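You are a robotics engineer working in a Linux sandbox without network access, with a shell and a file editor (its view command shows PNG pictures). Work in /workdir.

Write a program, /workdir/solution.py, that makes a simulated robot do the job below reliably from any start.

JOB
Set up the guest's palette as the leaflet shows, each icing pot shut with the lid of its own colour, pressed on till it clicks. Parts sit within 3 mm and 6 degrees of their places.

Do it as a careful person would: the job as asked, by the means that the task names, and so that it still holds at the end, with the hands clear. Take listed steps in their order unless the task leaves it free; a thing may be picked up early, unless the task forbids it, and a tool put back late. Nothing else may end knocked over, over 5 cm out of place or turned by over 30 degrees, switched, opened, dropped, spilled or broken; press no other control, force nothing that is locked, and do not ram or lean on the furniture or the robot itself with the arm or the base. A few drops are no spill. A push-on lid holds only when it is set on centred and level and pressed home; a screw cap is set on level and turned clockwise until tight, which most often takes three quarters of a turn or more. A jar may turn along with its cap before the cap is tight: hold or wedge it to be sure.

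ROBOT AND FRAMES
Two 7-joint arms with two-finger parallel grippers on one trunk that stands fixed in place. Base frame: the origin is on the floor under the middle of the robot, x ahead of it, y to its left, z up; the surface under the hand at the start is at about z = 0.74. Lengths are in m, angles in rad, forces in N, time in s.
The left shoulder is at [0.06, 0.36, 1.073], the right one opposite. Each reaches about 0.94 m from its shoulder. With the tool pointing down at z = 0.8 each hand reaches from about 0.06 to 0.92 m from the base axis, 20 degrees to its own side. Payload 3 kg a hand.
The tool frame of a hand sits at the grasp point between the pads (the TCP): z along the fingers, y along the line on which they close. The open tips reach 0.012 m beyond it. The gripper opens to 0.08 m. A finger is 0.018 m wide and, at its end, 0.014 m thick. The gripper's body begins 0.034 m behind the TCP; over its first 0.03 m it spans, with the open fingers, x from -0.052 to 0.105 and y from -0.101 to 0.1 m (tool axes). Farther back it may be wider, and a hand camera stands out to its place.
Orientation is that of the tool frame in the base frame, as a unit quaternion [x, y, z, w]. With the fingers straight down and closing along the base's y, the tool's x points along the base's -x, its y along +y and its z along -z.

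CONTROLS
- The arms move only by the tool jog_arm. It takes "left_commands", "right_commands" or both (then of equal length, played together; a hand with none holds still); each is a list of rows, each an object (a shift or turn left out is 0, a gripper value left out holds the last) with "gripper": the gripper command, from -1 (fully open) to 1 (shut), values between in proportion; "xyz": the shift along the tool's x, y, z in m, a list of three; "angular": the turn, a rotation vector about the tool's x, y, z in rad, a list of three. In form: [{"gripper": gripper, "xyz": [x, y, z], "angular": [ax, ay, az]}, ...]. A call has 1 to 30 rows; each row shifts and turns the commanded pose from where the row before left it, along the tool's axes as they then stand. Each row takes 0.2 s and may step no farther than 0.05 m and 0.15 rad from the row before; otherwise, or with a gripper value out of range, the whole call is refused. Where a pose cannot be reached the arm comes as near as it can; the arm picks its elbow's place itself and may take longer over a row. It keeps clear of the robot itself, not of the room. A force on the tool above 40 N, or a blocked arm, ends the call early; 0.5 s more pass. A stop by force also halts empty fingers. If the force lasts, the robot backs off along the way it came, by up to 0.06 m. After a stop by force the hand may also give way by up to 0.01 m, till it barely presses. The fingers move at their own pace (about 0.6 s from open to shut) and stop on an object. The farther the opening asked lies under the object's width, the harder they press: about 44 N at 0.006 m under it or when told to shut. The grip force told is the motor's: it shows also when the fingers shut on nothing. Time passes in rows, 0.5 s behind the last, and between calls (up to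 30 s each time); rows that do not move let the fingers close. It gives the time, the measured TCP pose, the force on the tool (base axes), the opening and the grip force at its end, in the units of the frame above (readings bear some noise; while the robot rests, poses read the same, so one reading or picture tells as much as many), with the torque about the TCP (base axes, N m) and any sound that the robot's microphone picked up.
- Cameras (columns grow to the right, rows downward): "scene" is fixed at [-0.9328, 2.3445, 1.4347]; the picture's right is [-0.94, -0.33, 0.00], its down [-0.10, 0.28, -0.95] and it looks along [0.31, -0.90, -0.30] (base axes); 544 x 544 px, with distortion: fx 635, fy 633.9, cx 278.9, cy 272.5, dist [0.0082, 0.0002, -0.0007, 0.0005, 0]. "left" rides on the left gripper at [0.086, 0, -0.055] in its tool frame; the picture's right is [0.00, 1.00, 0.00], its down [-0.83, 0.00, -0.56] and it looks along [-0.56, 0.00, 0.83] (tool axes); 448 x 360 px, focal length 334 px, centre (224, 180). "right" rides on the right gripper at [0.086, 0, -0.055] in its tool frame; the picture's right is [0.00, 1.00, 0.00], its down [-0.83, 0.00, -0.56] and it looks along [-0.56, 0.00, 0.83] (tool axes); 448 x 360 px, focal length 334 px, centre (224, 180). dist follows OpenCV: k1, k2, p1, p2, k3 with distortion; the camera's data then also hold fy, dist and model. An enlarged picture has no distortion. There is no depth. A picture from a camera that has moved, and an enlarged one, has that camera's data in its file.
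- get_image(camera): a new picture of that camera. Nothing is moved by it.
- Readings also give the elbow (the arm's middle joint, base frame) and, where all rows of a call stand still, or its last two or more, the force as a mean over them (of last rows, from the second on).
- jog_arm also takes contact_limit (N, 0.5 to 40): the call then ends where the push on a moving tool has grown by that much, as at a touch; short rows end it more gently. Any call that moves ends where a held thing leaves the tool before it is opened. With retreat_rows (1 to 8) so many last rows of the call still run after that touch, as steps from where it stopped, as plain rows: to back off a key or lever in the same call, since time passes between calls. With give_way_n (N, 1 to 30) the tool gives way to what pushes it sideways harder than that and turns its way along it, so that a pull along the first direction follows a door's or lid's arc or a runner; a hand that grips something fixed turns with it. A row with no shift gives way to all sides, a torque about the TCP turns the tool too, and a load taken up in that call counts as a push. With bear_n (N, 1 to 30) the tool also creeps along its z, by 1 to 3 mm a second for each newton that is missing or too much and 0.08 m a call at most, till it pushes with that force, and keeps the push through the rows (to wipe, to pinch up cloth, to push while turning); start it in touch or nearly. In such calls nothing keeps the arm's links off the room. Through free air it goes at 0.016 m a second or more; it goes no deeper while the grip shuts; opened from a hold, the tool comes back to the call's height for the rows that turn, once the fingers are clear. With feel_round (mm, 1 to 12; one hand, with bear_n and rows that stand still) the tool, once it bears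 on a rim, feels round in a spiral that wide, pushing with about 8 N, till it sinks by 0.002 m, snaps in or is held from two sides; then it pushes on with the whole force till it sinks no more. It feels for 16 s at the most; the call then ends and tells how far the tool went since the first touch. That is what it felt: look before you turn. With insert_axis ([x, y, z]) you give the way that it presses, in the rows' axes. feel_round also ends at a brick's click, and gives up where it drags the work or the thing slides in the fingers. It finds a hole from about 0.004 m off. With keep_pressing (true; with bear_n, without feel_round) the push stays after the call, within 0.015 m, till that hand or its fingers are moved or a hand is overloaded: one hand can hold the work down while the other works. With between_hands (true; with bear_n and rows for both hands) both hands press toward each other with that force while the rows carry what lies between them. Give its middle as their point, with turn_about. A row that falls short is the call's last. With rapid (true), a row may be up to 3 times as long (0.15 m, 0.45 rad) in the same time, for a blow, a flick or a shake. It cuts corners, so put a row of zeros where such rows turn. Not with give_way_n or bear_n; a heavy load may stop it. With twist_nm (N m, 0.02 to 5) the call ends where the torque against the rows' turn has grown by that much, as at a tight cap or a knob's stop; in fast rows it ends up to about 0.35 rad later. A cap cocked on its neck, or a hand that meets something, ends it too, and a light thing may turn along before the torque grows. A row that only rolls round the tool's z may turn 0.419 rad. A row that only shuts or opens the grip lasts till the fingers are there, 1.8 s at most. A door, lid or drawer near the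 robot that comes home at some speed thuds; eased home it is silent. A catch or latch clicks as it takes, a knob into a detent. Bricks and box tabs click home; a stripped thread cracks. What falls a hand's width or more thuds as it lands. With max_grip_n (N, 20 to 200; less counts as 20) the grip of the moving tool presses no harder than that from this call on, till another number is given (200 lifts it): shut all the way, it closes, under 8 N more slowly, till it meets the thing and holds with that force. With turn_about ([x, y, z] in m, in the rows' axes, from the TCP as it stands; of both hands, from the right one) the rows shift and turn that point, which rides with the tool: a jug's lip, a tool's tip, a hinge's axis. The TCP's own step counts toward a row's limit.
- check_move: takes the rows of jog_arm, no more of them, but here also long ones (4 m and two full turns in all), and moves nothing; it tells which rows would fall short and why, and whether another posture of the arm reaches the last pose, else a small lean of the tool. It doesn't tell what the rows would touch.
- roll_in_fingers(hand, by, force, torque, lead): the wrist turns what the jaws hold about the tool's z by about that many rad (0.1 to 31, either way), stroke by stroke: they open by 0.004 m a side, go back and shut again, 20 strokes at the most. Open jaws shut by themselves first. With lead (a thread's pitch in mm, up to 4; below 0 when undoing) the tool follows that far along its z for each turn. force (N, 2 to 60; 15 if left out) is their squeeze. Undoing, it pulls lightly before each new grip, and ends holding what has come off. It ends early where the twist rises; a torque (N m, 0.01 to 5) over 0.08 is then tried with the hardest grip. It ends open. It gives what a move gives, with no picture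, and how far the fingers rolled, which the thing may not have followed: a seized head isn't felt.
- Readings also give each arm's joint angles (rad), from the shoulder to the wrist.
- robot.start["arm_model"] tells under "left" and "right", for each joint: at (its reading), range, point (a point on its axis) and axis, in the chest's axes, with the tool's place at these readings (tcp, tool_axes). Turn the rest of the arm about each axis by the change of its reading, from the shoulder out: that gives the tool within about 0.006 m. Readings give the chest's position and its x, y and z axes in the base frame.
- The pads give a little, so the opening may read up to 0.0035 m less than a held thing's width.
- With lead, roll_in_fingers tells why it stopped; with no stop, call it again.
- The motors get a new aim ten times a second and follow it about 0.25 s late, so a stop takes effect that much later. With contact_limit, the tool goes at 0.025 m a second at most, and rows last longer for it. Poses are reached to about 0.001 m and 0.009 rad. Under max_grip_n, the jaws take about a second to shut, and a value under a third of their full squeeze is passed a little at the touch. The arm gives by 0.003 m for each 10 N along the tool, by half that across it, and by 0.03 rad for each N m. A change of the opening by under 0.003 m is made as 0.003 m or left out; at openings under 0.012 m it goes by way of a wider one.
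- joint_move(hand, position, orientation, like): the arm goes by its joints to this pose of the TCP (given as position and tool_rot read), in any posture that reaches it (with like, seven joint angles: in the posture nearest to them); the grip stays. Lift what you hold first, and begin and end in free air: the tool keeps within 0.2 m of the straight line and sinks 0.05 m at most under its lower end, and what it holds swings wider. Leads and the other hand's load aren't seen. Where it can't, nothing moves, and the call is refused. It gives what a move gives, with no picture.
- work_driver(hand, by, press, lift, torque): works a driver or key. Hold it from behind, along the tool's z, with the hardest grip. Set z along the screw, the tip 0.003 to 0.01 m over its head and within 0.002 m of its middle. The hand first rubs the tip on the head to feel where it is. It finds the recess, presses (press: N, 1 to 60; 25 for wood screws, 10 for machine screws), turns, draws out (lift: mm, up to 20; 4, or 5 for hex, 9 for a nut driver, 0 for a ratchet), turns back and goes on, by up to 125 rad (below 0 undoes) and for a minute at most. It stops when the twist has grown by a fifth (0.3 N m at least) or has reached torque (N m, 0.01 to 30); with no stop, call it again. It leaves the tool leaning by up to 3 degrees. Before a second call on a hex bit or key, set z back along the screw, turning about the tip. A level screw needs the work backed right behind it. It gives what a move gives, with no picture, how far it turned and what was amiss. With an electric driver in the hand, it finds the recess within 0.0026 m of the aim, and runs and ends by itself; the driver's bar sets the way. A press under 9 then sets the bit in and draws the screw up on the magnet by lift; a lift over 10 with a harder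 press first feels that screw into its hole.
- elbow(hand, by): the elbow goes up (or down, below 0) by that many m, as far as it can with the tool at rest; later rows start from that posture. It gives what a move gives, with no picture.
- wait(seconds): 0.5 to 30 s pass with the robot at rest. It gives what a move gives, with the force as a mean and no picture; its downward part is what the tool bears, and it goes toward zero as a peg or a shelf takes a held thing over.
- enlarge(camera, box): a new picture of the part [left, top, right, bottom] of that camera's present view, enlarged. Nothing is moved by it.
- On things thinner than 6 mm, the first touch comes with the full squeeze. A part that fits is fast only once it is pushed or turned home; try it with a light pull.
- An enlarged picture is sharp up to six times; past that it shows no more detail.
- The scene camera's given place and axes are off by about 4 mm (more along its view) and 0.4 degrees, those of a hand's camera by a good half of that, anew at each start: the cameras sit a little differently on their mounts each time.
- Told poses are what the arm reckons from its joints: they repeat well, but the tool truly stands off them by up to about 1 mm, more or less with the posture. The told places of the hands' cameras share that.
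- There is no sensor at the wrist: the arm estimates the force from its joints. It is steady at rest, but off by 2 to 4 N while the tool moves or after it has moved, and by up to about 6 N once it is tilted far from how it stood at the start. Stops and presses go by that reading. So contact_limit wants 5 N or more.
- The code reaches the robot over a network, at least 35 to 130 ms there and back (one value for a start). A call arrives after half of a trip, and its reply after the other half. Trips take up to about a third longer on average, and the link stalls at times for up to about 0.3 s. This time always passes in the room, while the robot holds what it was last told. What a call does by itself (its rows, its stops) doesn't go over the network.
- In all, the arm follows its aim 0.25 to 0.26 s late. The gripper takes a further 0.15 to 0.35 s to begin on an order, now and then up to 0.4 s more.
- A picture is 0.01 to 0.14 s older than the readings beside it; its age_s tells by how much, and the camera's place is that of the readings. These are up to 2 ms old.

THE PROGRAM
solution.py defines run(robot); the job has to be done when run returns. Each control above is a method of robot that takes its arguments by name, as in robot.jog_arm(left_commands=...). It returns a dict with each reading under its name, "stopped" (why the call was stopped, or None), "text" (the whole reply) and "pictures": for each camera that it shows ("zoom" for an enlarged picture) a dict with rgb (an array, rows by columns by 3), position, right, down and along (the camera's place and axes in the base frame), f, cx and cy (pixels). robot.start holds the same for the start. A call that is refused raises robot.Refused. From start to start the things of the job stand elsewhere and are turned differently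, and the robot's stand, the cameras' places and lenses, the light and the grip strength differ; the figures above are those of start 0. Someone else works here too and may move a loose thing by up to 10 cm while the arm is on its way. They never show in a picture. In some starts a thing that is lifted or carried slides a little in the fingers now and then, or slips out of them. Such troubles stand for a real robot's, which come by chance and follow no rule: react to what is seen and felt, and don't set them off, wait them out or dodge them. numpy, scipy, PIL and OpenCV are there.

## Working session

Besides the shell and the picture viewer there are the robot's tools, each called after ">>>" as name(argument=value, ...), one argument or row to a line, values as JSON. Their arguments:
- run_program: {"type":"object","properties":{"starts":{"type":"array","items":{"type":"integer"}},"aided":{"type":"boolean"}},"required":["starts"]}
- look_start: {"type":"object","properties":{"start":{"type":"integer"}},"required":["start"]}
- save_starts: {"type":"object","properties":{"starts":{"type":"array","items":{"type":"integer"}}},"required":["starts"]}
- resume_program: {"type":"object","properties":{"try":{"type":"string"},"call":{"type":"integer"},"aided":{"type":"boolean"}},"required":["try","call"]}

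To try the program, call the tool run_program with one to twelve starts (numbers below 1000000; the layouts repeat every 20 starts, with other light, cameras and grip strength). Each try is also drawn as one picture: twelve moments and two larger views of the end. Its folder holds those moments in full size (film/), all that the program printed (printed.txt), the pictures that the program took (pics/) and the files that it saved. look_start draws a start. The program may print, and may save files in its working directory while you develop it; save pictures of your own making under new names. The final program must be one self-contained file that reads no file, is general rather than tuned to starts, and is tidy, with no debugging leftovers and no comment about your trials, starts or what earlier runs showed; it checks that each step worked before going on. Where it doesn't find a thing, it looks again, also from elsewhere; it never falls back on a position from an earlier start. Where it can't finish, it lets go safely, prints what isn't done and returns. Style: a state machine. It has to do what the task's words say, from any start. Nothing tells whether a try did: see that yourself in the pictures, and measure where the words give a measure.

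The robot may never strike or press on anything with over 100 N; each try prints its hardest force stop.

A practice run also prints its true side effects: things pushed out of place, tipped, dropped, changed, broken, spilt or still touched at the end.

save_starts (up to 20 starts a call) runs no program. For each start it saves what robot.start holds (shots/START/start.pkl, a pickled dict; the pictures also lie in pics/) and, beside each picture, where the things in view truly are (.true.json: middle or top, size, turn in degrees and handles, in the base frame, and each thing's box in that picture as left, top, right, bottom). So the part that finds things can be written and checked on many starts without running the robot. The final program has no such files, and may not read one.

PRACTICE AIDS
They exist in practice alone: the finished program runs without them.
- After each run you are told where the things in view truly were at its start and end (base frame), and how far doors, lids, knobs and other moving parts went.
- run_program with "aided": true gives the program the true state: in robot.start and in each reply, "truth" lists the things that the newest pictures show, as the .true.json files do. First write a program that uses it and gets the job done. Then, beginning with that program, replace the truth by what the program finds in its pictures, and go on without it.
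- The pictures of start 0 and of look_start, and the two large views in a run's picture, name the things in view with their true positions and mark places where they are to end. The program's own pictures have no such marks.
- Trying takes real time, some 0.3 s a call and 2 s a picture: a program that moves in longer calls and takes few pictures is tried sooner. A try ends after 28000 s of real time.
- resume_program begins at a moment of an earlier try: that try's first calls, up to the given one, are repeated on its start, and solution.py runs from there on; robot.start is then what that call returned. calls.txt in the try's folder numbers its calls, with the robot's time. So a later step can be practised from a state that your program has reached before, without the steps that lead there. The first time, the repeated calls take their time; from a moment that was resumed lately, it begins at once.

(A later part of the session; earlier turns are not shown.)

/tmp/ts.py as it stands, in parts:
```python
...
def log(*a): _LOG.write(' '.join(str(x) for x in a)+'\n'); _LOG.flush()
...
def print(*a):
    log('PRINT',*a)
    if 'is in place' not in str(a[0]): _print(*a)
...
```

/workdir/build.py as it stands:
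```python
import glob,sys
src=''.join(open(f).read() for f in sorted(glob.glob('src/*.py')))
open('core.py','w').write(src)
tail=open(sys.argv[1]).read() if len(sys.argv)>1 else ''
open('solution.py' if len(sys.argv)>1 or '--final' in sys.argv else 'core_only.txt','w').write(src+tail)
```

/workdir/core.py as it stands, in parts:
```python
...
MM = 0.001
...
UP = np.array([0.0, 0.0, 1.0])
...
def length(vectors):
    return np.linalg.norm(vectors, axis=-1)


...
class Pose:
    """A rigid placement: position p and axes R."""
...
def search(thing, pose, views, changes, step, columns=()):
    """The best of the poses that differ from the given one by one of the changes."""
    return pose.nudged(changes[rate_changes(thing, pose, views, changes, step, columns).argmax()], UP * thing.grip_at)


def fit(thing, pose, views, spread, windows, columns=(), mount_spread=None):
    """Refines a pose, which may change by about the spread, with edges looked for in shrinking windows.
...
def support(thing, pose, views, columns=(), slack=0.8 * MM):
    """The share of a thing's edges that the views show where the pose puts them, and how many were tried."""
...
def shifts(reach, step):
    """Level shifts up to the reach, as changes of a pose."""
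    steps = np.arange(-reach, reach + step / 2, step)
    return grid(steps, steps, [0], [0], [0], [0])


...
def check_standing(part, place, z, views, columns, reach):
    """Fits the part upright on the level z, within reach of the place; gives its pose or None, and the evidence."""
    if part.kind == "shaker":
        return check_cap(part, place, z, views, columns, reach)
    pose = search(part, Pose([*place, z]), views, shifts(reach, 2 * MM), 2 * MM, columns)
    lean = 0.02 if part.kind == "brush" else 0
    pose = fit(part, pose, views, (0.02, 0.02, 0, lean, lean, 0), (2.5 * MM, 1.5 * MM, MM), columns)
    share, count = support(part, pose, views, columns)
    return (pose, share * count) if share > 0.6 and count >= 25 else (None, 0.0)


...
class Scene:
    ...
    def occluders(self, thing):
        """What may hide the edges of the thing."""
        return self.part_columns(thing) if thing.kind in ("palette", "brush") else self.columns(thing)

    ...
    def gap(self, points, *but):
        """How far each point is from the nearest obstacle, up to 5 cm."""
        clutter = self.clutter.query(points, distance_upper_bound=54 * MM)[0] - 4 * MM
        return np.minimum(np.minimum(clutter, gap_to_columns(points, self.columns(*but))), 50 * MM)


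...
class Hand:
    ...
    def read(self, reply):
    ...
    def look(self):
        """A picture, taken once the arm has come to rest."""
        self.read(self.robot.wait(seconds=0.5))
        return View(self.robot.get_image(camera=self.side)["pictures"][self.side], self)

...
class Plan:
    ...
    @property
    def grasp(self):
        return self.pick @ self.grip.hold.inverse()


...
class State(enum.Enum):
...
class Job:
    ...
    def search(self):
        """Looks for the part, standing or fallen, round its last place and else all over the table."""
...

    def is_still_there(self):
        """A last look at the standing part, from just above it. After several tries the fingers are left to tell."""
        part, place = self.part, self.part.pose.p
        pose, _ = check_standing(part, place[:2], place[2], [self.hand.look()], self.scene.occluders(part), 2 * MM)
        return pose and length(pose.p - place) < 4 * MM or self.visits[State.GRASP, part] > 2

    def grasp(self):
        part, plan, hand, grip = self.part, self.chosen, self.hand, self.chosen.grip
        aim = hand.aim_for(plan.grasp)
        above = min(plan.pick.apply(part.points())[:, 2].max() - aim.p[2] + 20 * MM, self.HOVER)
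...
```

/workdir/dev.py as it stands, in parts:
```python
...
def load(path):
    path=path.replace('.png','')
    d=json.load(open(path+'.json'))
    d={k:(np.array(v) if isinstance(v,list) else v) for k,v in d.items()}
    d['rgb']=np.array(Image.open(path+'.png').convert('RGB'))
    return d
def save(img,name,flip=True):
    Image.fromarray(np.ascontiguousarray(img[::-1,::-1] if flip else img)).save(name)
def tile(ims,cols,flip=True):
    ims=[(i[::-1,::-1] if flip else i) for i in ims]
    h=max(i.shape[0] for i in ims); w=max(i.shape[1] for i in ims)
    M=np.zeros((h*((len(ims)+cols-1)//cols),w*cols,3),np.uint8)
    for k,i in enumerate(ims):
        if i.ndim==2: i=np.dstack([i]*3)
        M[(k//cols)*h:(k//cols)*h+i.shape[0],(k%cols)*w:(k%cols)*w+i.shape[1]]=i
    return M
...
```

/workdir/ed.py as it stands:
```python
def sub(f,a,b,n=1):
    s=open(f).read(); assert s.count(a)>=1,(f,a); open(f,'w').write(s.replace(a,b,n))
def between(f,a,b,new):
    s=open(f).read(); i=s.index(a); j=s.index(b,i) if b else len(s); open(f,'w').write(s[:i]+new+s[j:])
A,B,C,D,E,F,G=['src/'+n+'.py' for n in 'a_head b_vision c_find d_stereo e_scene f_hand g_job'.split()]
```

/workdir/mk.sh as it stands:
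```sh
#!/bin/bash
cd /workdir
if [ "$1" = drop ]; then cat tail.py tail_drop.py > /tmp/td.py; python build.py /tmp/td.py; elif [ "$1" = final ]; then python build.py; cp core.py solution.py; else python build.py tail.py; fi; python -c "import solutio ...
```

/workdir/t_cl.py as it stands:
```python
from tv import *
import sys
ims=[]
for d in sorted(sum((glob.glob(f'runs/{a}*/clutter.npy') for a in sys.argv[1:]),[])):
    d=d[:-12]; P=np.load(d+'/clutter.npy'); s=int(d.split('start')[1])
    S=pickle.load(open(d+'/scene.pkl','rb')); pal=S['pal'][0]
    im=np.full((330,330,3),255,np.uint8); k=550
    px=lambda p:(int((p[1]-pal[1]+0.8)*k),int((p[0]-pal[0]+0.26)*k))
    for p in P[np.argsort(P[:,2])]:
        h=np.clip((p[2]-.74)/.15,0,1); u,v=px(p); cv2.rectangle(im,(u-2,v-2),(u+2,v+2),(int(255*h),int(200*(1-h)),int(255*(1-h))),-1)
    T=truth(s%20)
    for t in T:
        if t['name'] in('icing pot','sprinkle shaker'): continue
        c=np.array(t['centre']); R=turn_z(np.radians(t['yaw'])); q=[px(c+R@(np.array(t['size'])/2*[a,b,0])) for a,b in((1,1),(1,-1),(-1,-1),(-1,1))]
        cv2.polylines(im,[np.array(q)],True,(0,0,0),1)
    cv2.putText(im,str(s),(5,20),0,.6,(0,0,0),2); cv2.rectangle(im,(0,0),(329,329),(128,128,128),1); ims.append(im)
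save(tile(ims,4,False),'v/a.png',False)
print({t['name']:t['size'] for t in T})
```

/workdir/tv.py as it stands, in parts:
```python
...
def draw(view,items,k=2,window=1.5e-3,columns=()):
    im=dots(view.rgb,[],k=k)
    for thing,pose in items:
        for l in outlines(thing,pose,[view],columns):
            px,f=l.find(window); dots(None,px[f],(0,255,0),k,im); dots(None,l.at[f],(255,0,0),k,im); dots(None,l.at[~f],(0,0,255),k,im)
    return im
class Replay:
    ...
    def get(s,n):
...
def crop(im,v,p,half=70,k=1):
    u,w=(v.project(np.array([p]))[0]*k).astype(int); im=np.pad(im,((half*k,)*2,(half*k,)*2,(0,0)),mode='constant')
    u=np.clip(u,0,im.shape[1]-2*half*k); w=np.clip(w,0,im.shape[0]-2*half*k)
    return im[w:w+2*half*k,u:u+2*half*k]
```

>>> run_program(
  starts=[37,34,41,32,36],
  aided=true,
)

```text
start 37: the program ran to its end; ended at 148 s after 130 calls; force stops 0; side effects: none; picture: runs/022_start37/film.png
truly, at the start (base frame, m): welled palette middle [0.52, 0.055, 0.757], turned -90.0 degrees; icing pot middle [0.354, 0.164, 0.757], turned -139.0 degrees; icing pot middle [0.672, 0.082, 0.757], turned 7.0 degrees; icing pot middle [0.513, 0.257, 0.757], turned 77.0 degrees; icing pot middle [0.436, 0.269, 0.757], turned 94.0 degrees; icing pot middle [0.345, 0.076, 0.757], turned -23.0 degrees; icing pot middle [0.447, 0.342, 0.757], turned 94.0 degrees; sprinkle shaker middle [0.623, 0.318, 0.77], turned -63.0 degrees; sprinkle shaker middle [0.717, 0.319, 0.77], turned -89.0 degrees; round brush middle [0.63, -0.138, 0.813], turned -90.0 degrees; flat brush middle [0.63, -0.19, 0.806], turned -90.0 degrees; pot lid middle [0.539, -0.165, 0.745], turned 21.0 degrees; pot lid middle [0.36, 0.006, 0.745], turned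 -93.0 degrees; pot lid middle [0.671, -0.296, 0.745], turned -66.0 degrees; pot lid middle [0.575, -0.277, 0.745], turned -130.0 degrees; pot lid middle [0.382, -0.158, 0.745], turned 56.0 degrees
truly, at the end (base frame, m): welled palette middle [0.52, 0.055, 0.757], turned -90.0 degrees; icing pot middle [0.354, 0.164, 0.757], turned -139.0 degrees; icing pot middle [0.672, 0.082, 0.757], turned 7.0 degrees; icing pot middle [0.513, 0.257, 0.757], turned 77.0 degrees; icing pot middle [0.436, 0.269, 0.757], turned 94.0 degrees; icing pot middle [0.345, 0.076, 0.757], turned -23.0 degrees; icing pot middle [0.447, 0.342, 0.757], turned 94.0 degrees; sprinkle shaker middle [0.623, 0.318, 0.77], turned -63.0 degrees; sprinkle shaker middle [0.717, 0.319, 0.77], turned -89.0 degrees; pot lid middle [0.539, -0.165, 0.745], turned 21.0 degrees; pot lid middle [0.36, 0.006, 0.745], turned -93.0 degrees; pot lid middle [0.575, -0.277, 0.745], turned -130.0 degrees; pot lid middle [0.382, -0.158, 0.745], turned 56.0 degrees; brush block middle [0.63, -0.164, 0.756], turned -90.0 degrees; leaflet middle [0.819, -0.004, 0.873], turned -91.0 degrees
Not done: green pot, pink pot, yellow pot, teal pot, orange pot, purple pot, teal lid, orange lid, purple lid, green lid, pink lid, yellow lid, white shaker, black shaker, red brush, blue brush.

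start 34: the program ran to its end; ended at 151 s after 129 calls; force stops 0; side effects: none; picture: runs/022_start34/film.png
truly, at the start (base frame, m): welled palette middle [0.52, 0.005, 0.757], turned -90.0 degrees; icing pot middle [0.453, 0.276, 0.757], turned -127.0 degrees; icing pot middle [0.347, 0.159, 0.757], turned 174.0 degrees; icing pot middle [0.433, 0.208, 0.757], turned -179.0 degrees; icing pot middle [0.373, 0.27, 0.757], turned 1.0 degrees; icing pot middle [0.652, 0.286, 0.757], turned 171.0 degrees; icing pot middle [0.594, 0.196, 0.757], turned -81.0 degrees; sprinkle shaker middle [0.592, 0.27, 0.77], turned 166.0 degrees; sprinkle shaker middle [0.517, 0.269, 0.77], turned -96.0 degrees; round brush middle [0.611, -0.195, 0.813], turned -88.0 degrees; flat brush middle [0.612, -0.247, 0.806], turned -88.0 degrees; pot lid middle [0.371, -0.19, 0.745], turned -99.0 degrees; pot lid middle [0.427, -0.326, 0.745], turned 20.0 degrees; pot lid middle [0.356, -0.074, 0.745], turned -116.0 degrees; pot lid middle [0.719, -0.275, 0.745], turned -88.0 degrees; pot lid middle [0.341, 0.048, 0.745], turned -113.0 degrees
truly, at the end (base frame, m): welled palette middle [0.52, 0.005, 0.757], turned -90.0 degrees; icing pot middle [0.453, 0.276, 0.757], turned -127.0 degrees; icing pot middle [0.347, 0.159, 0.757], turned 174.0 degrees; icing pot middle [0.433, 0.208, 0.757], turned -179.0 degrees; icing pot middle [0.373, 0.27, 0.757], turned 1.0 degrees; icing pot middle [0.652, 0.286, 0.757], turned 171.0 degrees; icing pot middle [0.594, 0.196, 0.757], turned -81.0 degrees; sprinkle shaker middle [0.592, 0.27, 0.77], turned 166.0 degrees; sprinkle shaker middle [0.517, 0.269, 0.77], turned -96.0 degrees; pot lid middle [0.371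, -0.19, 0.745], turned -99.0 degrees; pot lid middle [0.427, -0.326, 0.745], turned 20.0 degrees; pot lid middle [0.356, -0.074, 0.745], turned -116.0 degrees; pot lid middle [0.341, 0.048, 0.745], turned -113.0 degrees; pot lid middle [0.45, -0.192, 0.745], turned -88.0 degrees; brush block middle [0.611, -0.221, 0.756], turned -88.0 degrees; leaflet middle [0.858, 0.007, 0.873], turned -94.0 degrees
Not done: green pot, pink pot, yellow pot, teal pot, orange pot, purple pot, teal lid, orange lid, purple lid, green lid, pink lid, yellow lid, white shaker, black shaker, red brush, blue brush.

start 41: the program ran to its end; ended at 154 s after 130 calls; force stops 0; side effects: none; picture: runs/022_start41/film.png
truly, at the start (base frame, m): welled palette middle [0.52, 0.055, 0.757], turned -90.0 degrees; icing pot middle [0.413, 0.268, 0.757], turned 172.0 degrees; icing pot middle [0.729, 0.317, 0.757], turned -165.0 degrees; icing pot middle [0.61, 0.279, 0.757], turned 105.0 degrees; icing pot middle [0.336, 0.334, 0.757], turned 22.0 degrees; icing pot middle [0.525, 0.263, 0.757], turned 96.0 degrees; icing pot middle [0.351, 0.247, 0.757], turned 171.0 degrees; sprinkle shaker middle [0.629, 0.347, 0.77], turned -71.0 degrees; sprinkle shaker middle [0.475, 0.346, 0.77], turned -72.0 degrees; round brush middle [0.593, -0.144, 0.813], turned -95.0 degrees; flat brush middle [0.589, -0.196, 0.806], turned -95.0 degrees; pot lid middle [0.354, 0.014, 0.745], turned 49.0 degrees; pot lid middle [0.425, -0.145, 0.745], turned 80.0 degrees; pot lid middle [0.504, -0.255, 0.745], turned 64.0 degrees; pot lid middle [0.594, -0.292, 0.745], turned -43.0 degrees; brush block middle [0.591, -0.17, 0.756], turned -95.0 degrees
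truly, at the end (base frame, m): welled palette middle [0.52, 0.055, 0.757], turned -90.0 degrees; icing pot middle [0.413, 0.268, 0.757], turned 172.0 degrees; icing pot middle [0.729, 0.317, 0.757], turned -165.0 degrees; icing pot middle [0.61, 0.279, 0.757], turned 105.0 degrees; icing pot middle [0.336, 0.334, 0.757], turned 22.0 degrees; icing pot middle [0.525, 0.263, 0.757], turned 96.0 degrees; icing pot middle [0.351, 0.247, 0.757], turned 171.0 degrees; sprinkle shaker middle [0.629, 0.347, 0.77], turned -71.0 degrees; sprinkle shaker middle [0.475, 0.346, 0.77], turned -72.0 degrees; round brush middle [0.593, -0.144, 0.813], turned -95.0 degrees; flat brush middle [0.589, -0.196, 0.806], turned -95.0 degrees; pot lid middle [0.354, 0.014, 0.745], turned 49.0 degrees; pot lid middle [0.425, -0.145, 0.745], turned 80.0 degrees; pot lid middle [0.504, -0.255, 0.745], turned 64.0 degrees; pot lid middle [0.594, -0.292, 0.745], turned -43.0 degrees; brush block middle [0.591, -0.17, 0.756], turned -95.0 degrees
Not done: green pot, pink pot, yellow pot, teal pot, orange pot, purple pot, teal lid, orange lid, purple lid, green lid, pink lid, yellow lid, white shaker, black shaker, red brush, blue brush.

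start 32: the program ran to its end; ended at 151 s after 129 calls; force stops 0; side effects: none; picture: runs/022_start32/film.png
truly, at the start (base frame, m): welled palette middle [0.488, 0.008, 0.757], turned -87.0 degrees; icing pot middle [0.316, 0.224, 0.757], turned 5.0 degrees; icing pot middle [0.303, 0.023, 0.757], turned 114.0 degrees; icing pot middle [0.576, 0.212, 0.757], turned 72.0 degrees; icing pot middle [0.315, 0.12, 0.757], turned -72.0 degrees; icing pot middle [0.503, 0.237, 0.757], turned 32.0 degrees; icing pot middle [0.427, 0.271, 0.757], turned 148.0 degrees; sprinkle shaker middle [0.357, 0.299, 0.77], turned 75.0 degrees; sprinkle shaker middle [0.576, 0.28, 0.77], turned -10.0 degrees; round brush middle [0.567, -0.211, 0.813], turned -104.0 degrees; flat brush middle [0.554, -0.262, 0.806], turned -104.0 degrees; pot lid middle [0.354, -0.274, 0.745], turned 83.0 degrees; pot lid middle [0.353, -0.341, 0.745], turned -87.0 degrees; pot lid middle [0.428, -0.211, 0.745], turned 94.0 degrees; pot lid middle [0.439, -0.348, 0.745], turned -98.0 degrees; pot lid middle [0.282, -0.257, 0.745], turned 174.0 degrees
truly, at the end (base frame, m): welled palette middle [0.488, 0.008, 0.757], turned -87.0 degrees; icing pot middle [0.316, 0.224, 0.757], turned 5.0 degrees; icing pot middle [0.303, 0.023, 0.757], turned 114.0 degrees; icing pot middle [0.315, 0.12, 0.757], turned -72.0 degrees; icing pot middle [0.503, 0.237, 0.757], turned 32.0 degrees; icing pot middle [0.427, 0.271, 0.757], turned 148.0 degrees; sprinkle shaker middle [0.357, 0.299, 0.77], turned 75.0 degrees; sprinkle shaker middle [0.576, 0.28, 0.77], turned -10.0 degrees; round brush middle [0.567, -0.211, 0.813], turned -104.0 degrees; flat brush middle [0.554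, -0.262, 0.806], turned -104.0 degrees; pot lid middle [0.354, -0.274, 0.745], turned 83.0 degrees; pot lid middle [0.353, -0.341, 0.745], turned -87.0 degrees; pot lid middle [0.428, -0.211, 0.745], turned 94.0 degrees; pot lid middle [0.313, -0.134, 0.745], turned 7.0 degrees; pot lid middle [0.439, -0.348, 0.745], turned -98.0 degrees; pot lid middle [0.282, -0.257, 0.745], turned 174.0 degrees
Not done: green pot, pink pot, yellow pot, teal pot, orange pot, purple pot, teal lid, orange lid, purple lid, green lid, pink lid, yellow lid, white shaker, black shaker, red brush, blue brush.

start 36: the program ran to its end; ended at 152 s after 128 calls; force stops 0; side effects: none; picture: runs/022_start36/film.png
truly, at the start (base frame, m): welled palette middle [0.641, -0.007, 0.757], turned -91.0 degrees; icing pot middle [0.597, 0.287, 0.757], turned -155.0 degrees; icing pot middle [0.487, 0.23, 0.757], turned 29.0 degrees; icing pot middle [0.665, 0.218, 0.757], turned 27.0 degrees; icing pot middle [0.431, 0.071, 0.757], turned -142.0 degrees; icing pot middle [0.789, 0.217, 0.757], turned -53.0 degrees; icing pot middle [0.892, 0.206, 0.757], turned -133.0 degrees; sprinkle shaker middle [0.459, 0.169, 0.77], turned -77.0 degrees; sprinkle shaker middle [0.575, 0.202, 0.77], turned 65.0 degrees; round brush middle [0.71, -0.215, 0.813], turned -91.0 degrees; flat brush middle [0.708, -0.267, 0.806], turned -91.0 degrees; pot lid middle [0.467, -0.254, 0.745], turned -41.0 degrees; pot lid middle [0.586, -0.222, 0.745], turned -95.0 degrees; pot lid middle [0.708, -0.342, 0.745], turned -26.0 degrees; pot lid middle [0.628, -0.344, 0.745], turned 75.0 degrees; pot lid middle [0.445, -0.112, 0.745], turned -154.0 degrees
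truly, at the end (base frame, m): welled palette middle [0.641, -0.007, 0.757], turned -91.0 degrees; icing pot middle [0.597, 0.287, 0.757], turned -155.0 degrees; icing pot middle [0.487, 0.23, 0.757], turned 29.0 degrees; icing pot middle [0.665, 0.218, 0.757], turned 27.0 degrees; icing pot middle [0.431, 0.071, 0.757], turned -142.0 degrees; icing pot middle [0.789, 0.217, 0.757], turned -53.0 degrees; icing pot middle [0.892, 0.206, 0.757], turned -133.0 degrees; sprinkle shaker middle [0.459, 0.169, 0.77], turned -77.0 degrees; sprinkle shaker middle [0.575, 0.202, 0.77], turned 65.0 degrees; round brush middle [0.71, -0.215, 0.813], turned -91.0 degrees; flat brush middle [0.708, -0.267, 0.806], turned -91.0 degrees; pot lid middle [0.467, -0.254, 0.745], turned -41.0 degrees; pot lid middle [0.586, -0.222, 0.745], turned -95.0 degrees; pot lid middle [0.628, -0.344, 0.745], turned 75.0 degrees; pot lid middle [0.476, -0.01, 0.745], turned -90.0 degrees; pot lid middle [0.445, -0.112, 0.745], turned -154.0 degrees
Not done: green pot, pink pot, yellow pot, teal pot, orange pot, purple pot, teal lid, orange lid, purple lid, green lid, pink lid, yellow lid, white shaker, black shaker, red brush, blue brush.
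```

```bash
cd /workdir && sed -i 's/; python -m pyflakes core.py 2>\/dev\/null//' mk.sh && sed -i 's/im=np.full((330,330,3),255,np.uint8); k=550/im=np.full((260,440,3),255,np.uint8); k=330/; s/(p\[1\]-pal\[1\]+0.8)/(p[1]-pal[1]+0.75)/; s/(u-2,v-2),(u+2,v+2)/(u-1,v-1),(u+1,v+1)/; s/(329,329)/(439,259)/; s/tile(ims,4/tile(ims,3/' t_cl.py && python t_cl.py 022 >/dev/null; grep -h mounts runs/022*/log.txt | cut -c1-260; cat > t_a.py <<'E'
from t_st2 import *
for d in sorted(glob.glob('runs/022*')):
    P=np.load(d+'/clutter.npy'); o=pickle.load(open(d+'/scene.pkl','rb'))['pal'][0]*[1,1,0]
    e=cKDTree(P).query(pts+o)[0].reshape(4,-1); print(d,len(P),(e.max(1)*1e3).round(),(e.mean()*1e3).round(1))
E
python t_a.py
```

```text
  mounts [([85.3, 0.3, -54.2], [86.5, 3.7, -54.9], [2.9, -1.6, -6.8]), ([85.3, -0.1, -54.6], [84.6, 0.1, -54.7], [1.6, -3.7, 1.7])] pal [488.4, 8.5, 740.0] -87.44 missing []
  mounts [([85.7, 0.7, -54.2], [85.9, 1.8, -55.6], [-0.7, 1.9, -3.2]), ([85.2, -0.0, -54.5], [84.1, 0.3, -49.8], [5.1, -0.6, 1.5])] pal [520.3, 5.1, 740.0] -89.96 missing []
  mounts [([85.4, 0.6, -54.2], [82.5, 0.9, -49.6], [1.5, 1.6, -3.7]), ([85.1, -0.3, -54.8], [86.8, -0.6, -53.3], [4.1, 1.2, 4.6])] pal [640.8, -6.0, 740.0] -90.67 missing []
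  mounts [([86.5, 0.1, -54.2], [84.5, 1.0, -54.4], [-3.0, 1.5, -3.9]), ([85.6, 0.5, -54.4], [86.3, 0.9, -51.2], [-0.8, 0.4, -0.4])] pal [519.8, 56.6, 740.0] -90.04 missing []
  mounts [([86.2, 0.5, -54.1], [88.5, -1.9, -55.1], [-5.2, -0.5, -4.7]), ([85.4, 0.9, -54.5], [88.0, 1.5, -55.9], [0.1, -3.0, -0.1])] pal [520.3, 55.5, 740.0] -90.0 missing []
runs/022_start32 20110 [ 8. 13. 18. 18.] 8.1
runs/022_start34 17776 [27.  6. 11.  8.] 5.8
runs/022_start36 19559 [ 7. 14. 15. 24.] 9.2
runs/022_start37 18572 [14. 13. 21. 10.] 7.1
runs/022_start41 18347 [29. 28.  7. 11.] 6.9
```

View /workdir/v/a.png

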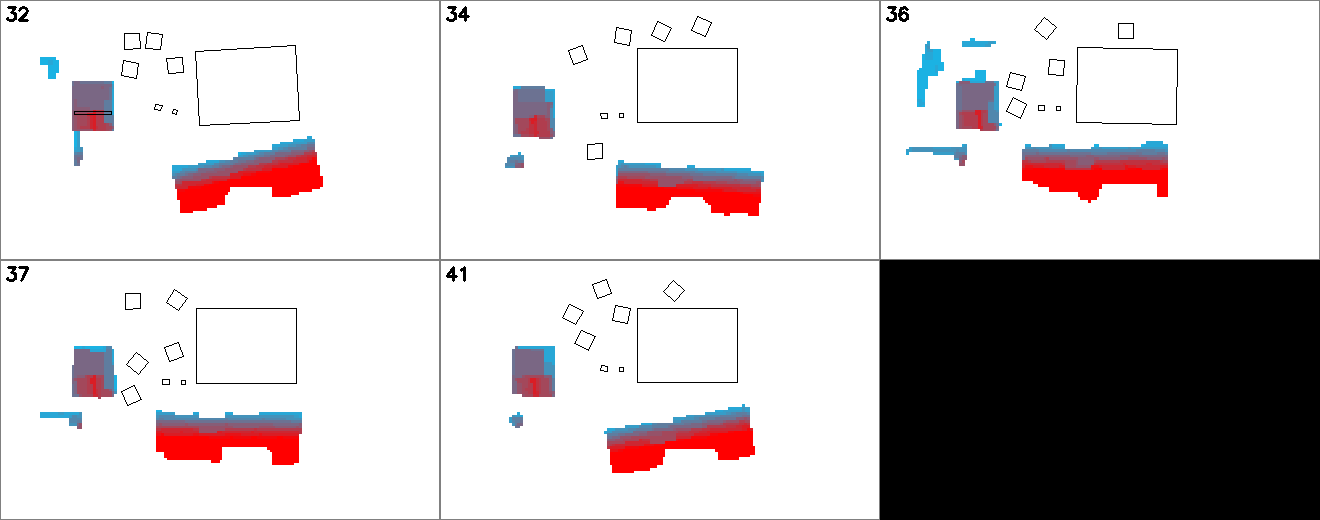

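```bash
cd /workdir && cat > t_a.py <<'E'
from ed import *
sub(E,'''        """How far each point is from the nearest obstacle, up to 5 cm."""
        clutter = self.clutter.query(points, distance_upper_bound=54 * MM)[0] - 4 * MM
''','''        """How far each point is from the nearest obstacle, up to 5 cm. The clutter, known less well, counts nearer."""
        clutter = 0.6 * (self.clutter.query(points, distance_upper_bound=70 * MM)[0] - 4 * MM)
''')
E
python t_a.py; cat > t_a.py <<'E'
from tv import *
import re
ims=[]
for s in range(30,42):
    run='021_start%d'%s; R=Replay(run); L=open(R.dir+'/log.txt').read()
    for col in ('red','blue'):
      m=re.search(r'\[(\d+) \S+ \S+\] grasp %s brush'%col,L)
      if not m: continue
      n=[n for n in R.V if n>int(m.group(1))][0]; v,sc,p=R.get(n); cols=sc.occluders(p); pl=p.pose.p
      pose=search(p,Pose(pl),[v],shifts(2*MM,2*MM),2*MM,cols); pose=fit(p,pose,[v],(.02,.02,0,.02,.02,0),(2.5*MM,1.5*MM,MM),cols)
      print(s,col,'%.2f/%d'%support(p,pose,[v],cols),(pose.p-pl)*1e3,'asis %.2f/%d'%support(p,p.pose,[v],cols,1.5*MM))
      if col=='red': ims.append(crop(draw(v,[(p,pose)],k=2,window=.8e-3,columns=cols),v,p.pose.p+UP*.075,80,2))
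save(tile(ims,4,False),'v/a.png',False)
E
python t_a.py
```

```text
30 red 0.89/54 [-0.19 -1.3   0.  ] asis 0.87/54
30 blue 0.89/62 [-0.39 -0.7   0.  ] asis 0.87/62
31 red 0.84/56 [-0.23 -2.03  0.  ] asis 0.86/56
31 blue 0.87/62 [-0.93 -1.5   0.  ] asis 0.85/62
32 red 0.85/55 [-0.39 -1.23  0.  ] asis 0.89/55
32 blue 0.81/64 [-0.82 -1.05  0.  ] asis 0.83/64
33 red 0.91/56 [ 0.22 -2.02  0.  ] asis 0.91/56
33 blue 0.89/62 [-1.32 -1.76  0.  ] asis 0.89/62
34 red 0.89/54 [ 0.72 -1.44  0.  ] asis 0.91/54
34 blue 0.77/64 [-0.41 -0.9   0.  ] asis 0.78/64
35 red 0.85/20 [1.12 1.8  0.  ] asis 0.71/21
35 blue 0.80/64 [-0.83 -1.09  0.  ] asis 0.84/64
36 red 0.87/54 [-0.07 -1.44  0.01] asis 0.93/54
36 blue 0.77/64 [-0.42 -0.52  0.  ] asis 0.77/64
38 red 0.85/54 [-0.17 -1.75  0.  ] asis 0.87/54
38 blue 0.77/62 [-1.09 -0.23  0.  ] asis 0.79/62
39 red 0.81/21 [1.28 1.22 0.  ] asis 0.64/22
39 blue 0.83/64 [-1.03 -1.04  0.  ] asis 0.84/64
40 red 0.94/17 [1.   2.87 0.  ] asis 0.70/20
40 blue 0.84/62 [-1.12 -1.35  0.  ] asis 0.85/62
41 red 0.75/20 [1.91 2.93 0.  ] asis 0.60/20
41 blue 0.82/62 [-1.1  -1.76  0.  ] asis 0.85/62
```

View /workdir/v/a.png

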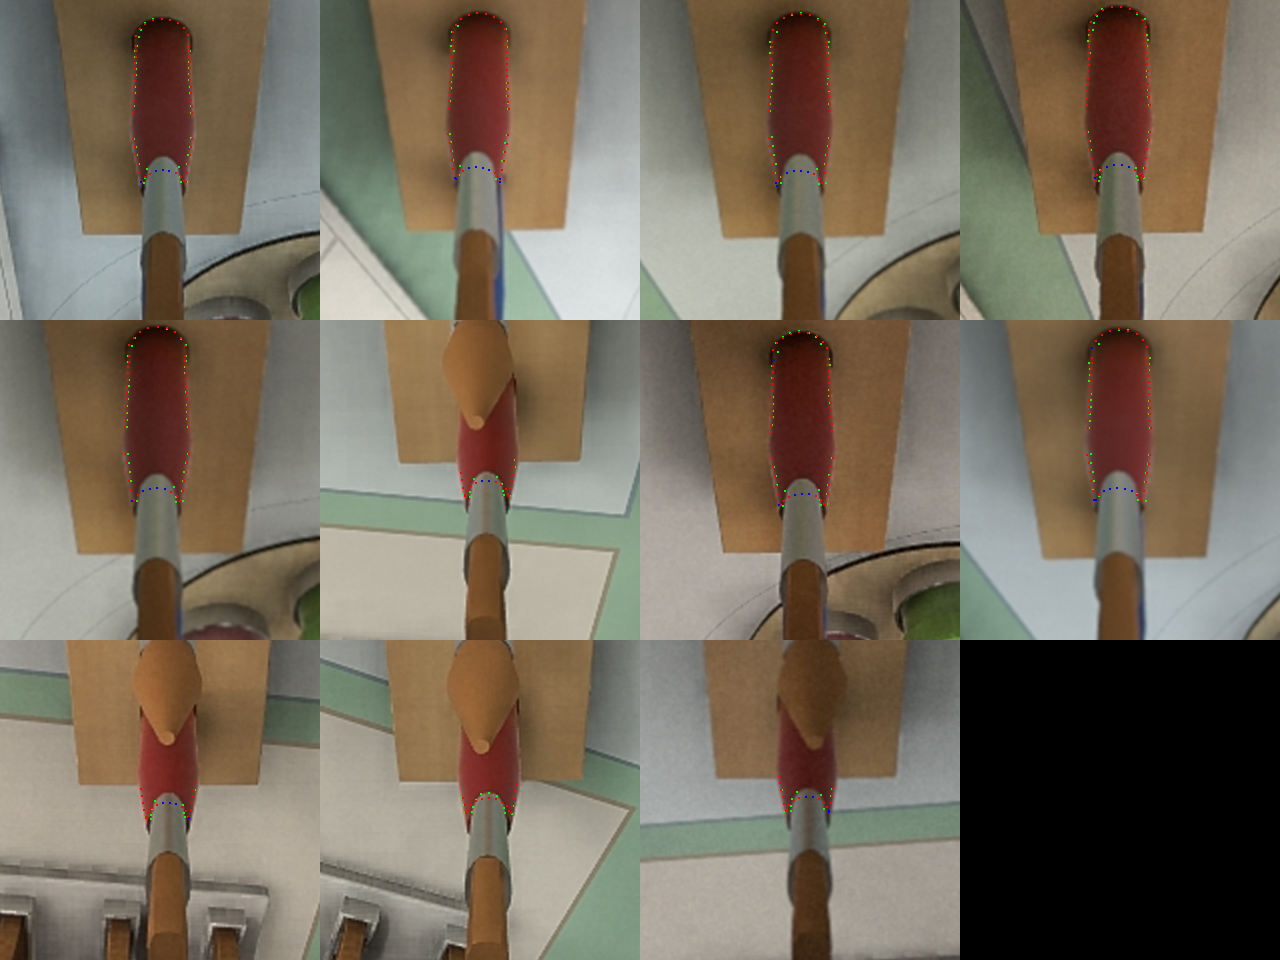

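```bash
cd /workdir && cat > t_a.py <<'E'
from tv import *
import re
ims=[]
for s in range(30,42):
    run='021_start%d'%s; R=Replay(run); L=open(R.dir+'/log.txt').read()
    m=re.search(r'\[(\d+) \S+ \S+\] final_check',L)
    if not m: continue
    W=[R.get(n) for n in [n for n in R.V if n>int(m.group(1))][:3]]; views=[w[0] for w in W]; sc=W[0][1]; out=[]
    for p in sc.parts.values():
      if p.kind in('pot','shaker'): continue
      cols=sc.occluders(p); pl=p.pose.p; lean=.02*(p.kind=='brush')
      pose=search(p,Pose(pl),views,shifts(2*MM,2*MM),2*MM,cols); pose=fit(p,pose,views,(.02,.02,0,lean,lean,0),(2.5*MM,1.5*MM,MM),cols)
      out.append('%.2f/%d'%support(p,pose,views,cols))
      if p.kind=='brush':
        out[-1]+='(%.2f)'%support(p,pose,views,cols,1.4*MM)[0]
        if s in (31,38): ims+=[crop(draw(v,[(p,pose)],k=3,window=.8e-3,columns=cols),v,p.pose.p+UP*.075,36,3) for v in views]
    print(s,*out)
save(tile(ims,6,False),'v/a.png',False)
E
python t_a.py
```

```text
30 0.87/137 0.95/132 0.84/138 0.97/137 0.84/134 0.90/138 0.79/159(0.84) 0.83/190(0.87)
31 0.83/138 0.92/133 0.86/138 0.90/137 0.83/133 0.94/138 0.59/149(0.78) 0.56/128(0.84)
32 0.88/138 0.93/129 0.82/138 0.92/138 0.78/134 0.91/137 0.66/148(0.82) 0.55/190(0.85)
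33 0.88/138 0.93/132 0.88/138 0.93/138 0.85/133 0.92/136 0.80/144(0.85) 0.75/191(0.86)
34 0.88/138 0.95/131 0.84/137 0.94/137 0.85/133 0.95/138 0.72/156(0.83) 0.56/192(0.80)
35 0.86/138 0.93/132 0.86/138 0.94/137 0.83/133 0.94/138 0.81/151(0.84) 0.70/192(0.86)
36 0.89/138 0.95/133 0.86/138 0.93/138 0.84/133 0.94/138 0.76/151(0.78) 0.89/128(0.90)
38 0.85/137 0.92/133 0.84/138 0.92/138 0.82/132 0.91/138 0.55/155(0.76) 0.53/190(0.69)
39 0.89/138 0.93/131 0.83/138 0.93/136 0.81/133 0.90/138 0.79/145(0.82) 0.73/192(0.84)
40 0.88/138 0.93/131 0.88/138 0.91/138 0.84/133 0.93/137 0.80/154(0.84) 0.81/128(0.89)
41 0.90/138 0.95/131 0.83/138 0.97/137 0.81/135 0.93/138 0.74/157(0.78) 0.78/189(0.85)
```

View /workdir/v/a.png

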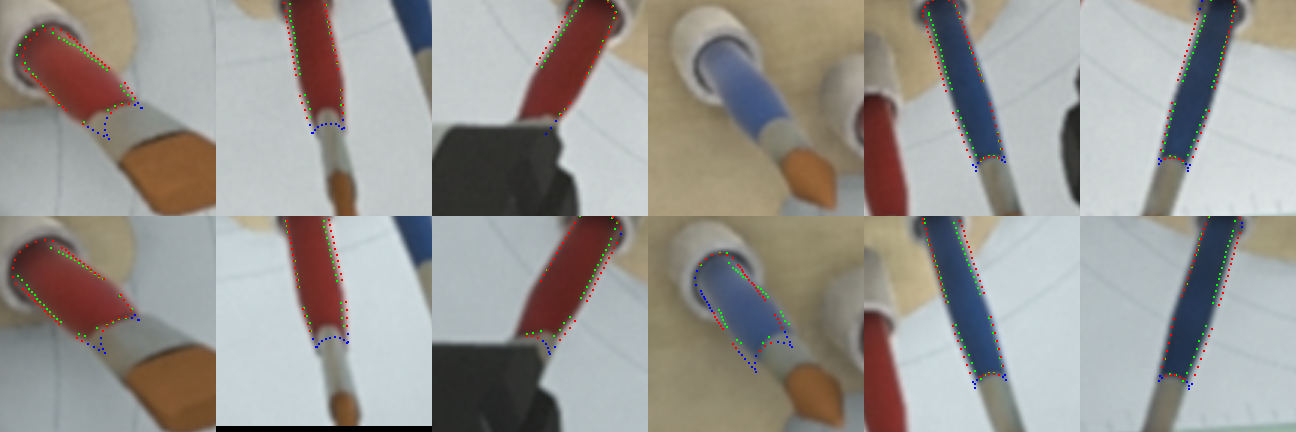

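```bash
cd /workdir && cat > t_a.py <<'E'
from ed import *
sub(C,'''    lean = 0.02 if part.kind == "brush" else 0
''','''    lean, slack = (0.02, 1.4 * MM) if part.kind == "brush" else (0, 0.8 * MM)
''')
sub(C,'''    share, count = support(part, pose, views, columns)
    return (pose, share * count)''','''    share, count = support(part, pose, views, columns, slack)
    return (pose, share * count)''')
between(G,"    def is_still_there","    def grasp",'''    def is_still_there(self):
        """A last look at the standing part. If it is hidden, or after several tries, the fingers are left to tell."""
        part, place, views, columns = self.part, self.part.pose.p, [self.hand.look()], self.scene.occluders(self.part)
        if self.visits[State.GRASP, part] > 2 or support(part, part.pose, views, columns)[1] < 30:
            return True
        pose, _ = check_standing(part, place[:2], place[2], views, columns, 2 * MM)
        return bool(pose) and length(pose.p - place) < 4 * MM

''')
E
python t_a.py; ./mk.sh
cat > ck.py <<'E'
import sys,re,glob,collections
for f in sorted(sum((glob.glob(f'runs/{a}*/log.txt') for a in sys.argv[1:]),[])):
    L=open(f).read(); c=collections.Counter(re.findall(r'\] (missed|search|follow_palette) ',L))
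    stops=[l for l in L.split('\n') if 'STOP' in l]
    seen=[max(map(abs,eval(m)[:2])) for m in re.findall(r'seen err (\[.*?\])',L)]
    costs=[float(x) for x in re.findall(r'plan \w+ cost (\S+)',L)]
    print(f[5:-8],dict(c),'stops',len(stops),'short',L.count('SHORT'),'ref',L.count('REFUSED'),'slid',L.count('SLID'),'aside',len(re.findall(r'aside \[',L)),'seen',max(seen,default=0),'cost',max(costs,default=0),'missedparts',re.findall(r'\] missed (\w+ \w+)',L),L.strip().split('\n')[-1][:22])
E
```

```text
(no output)
```

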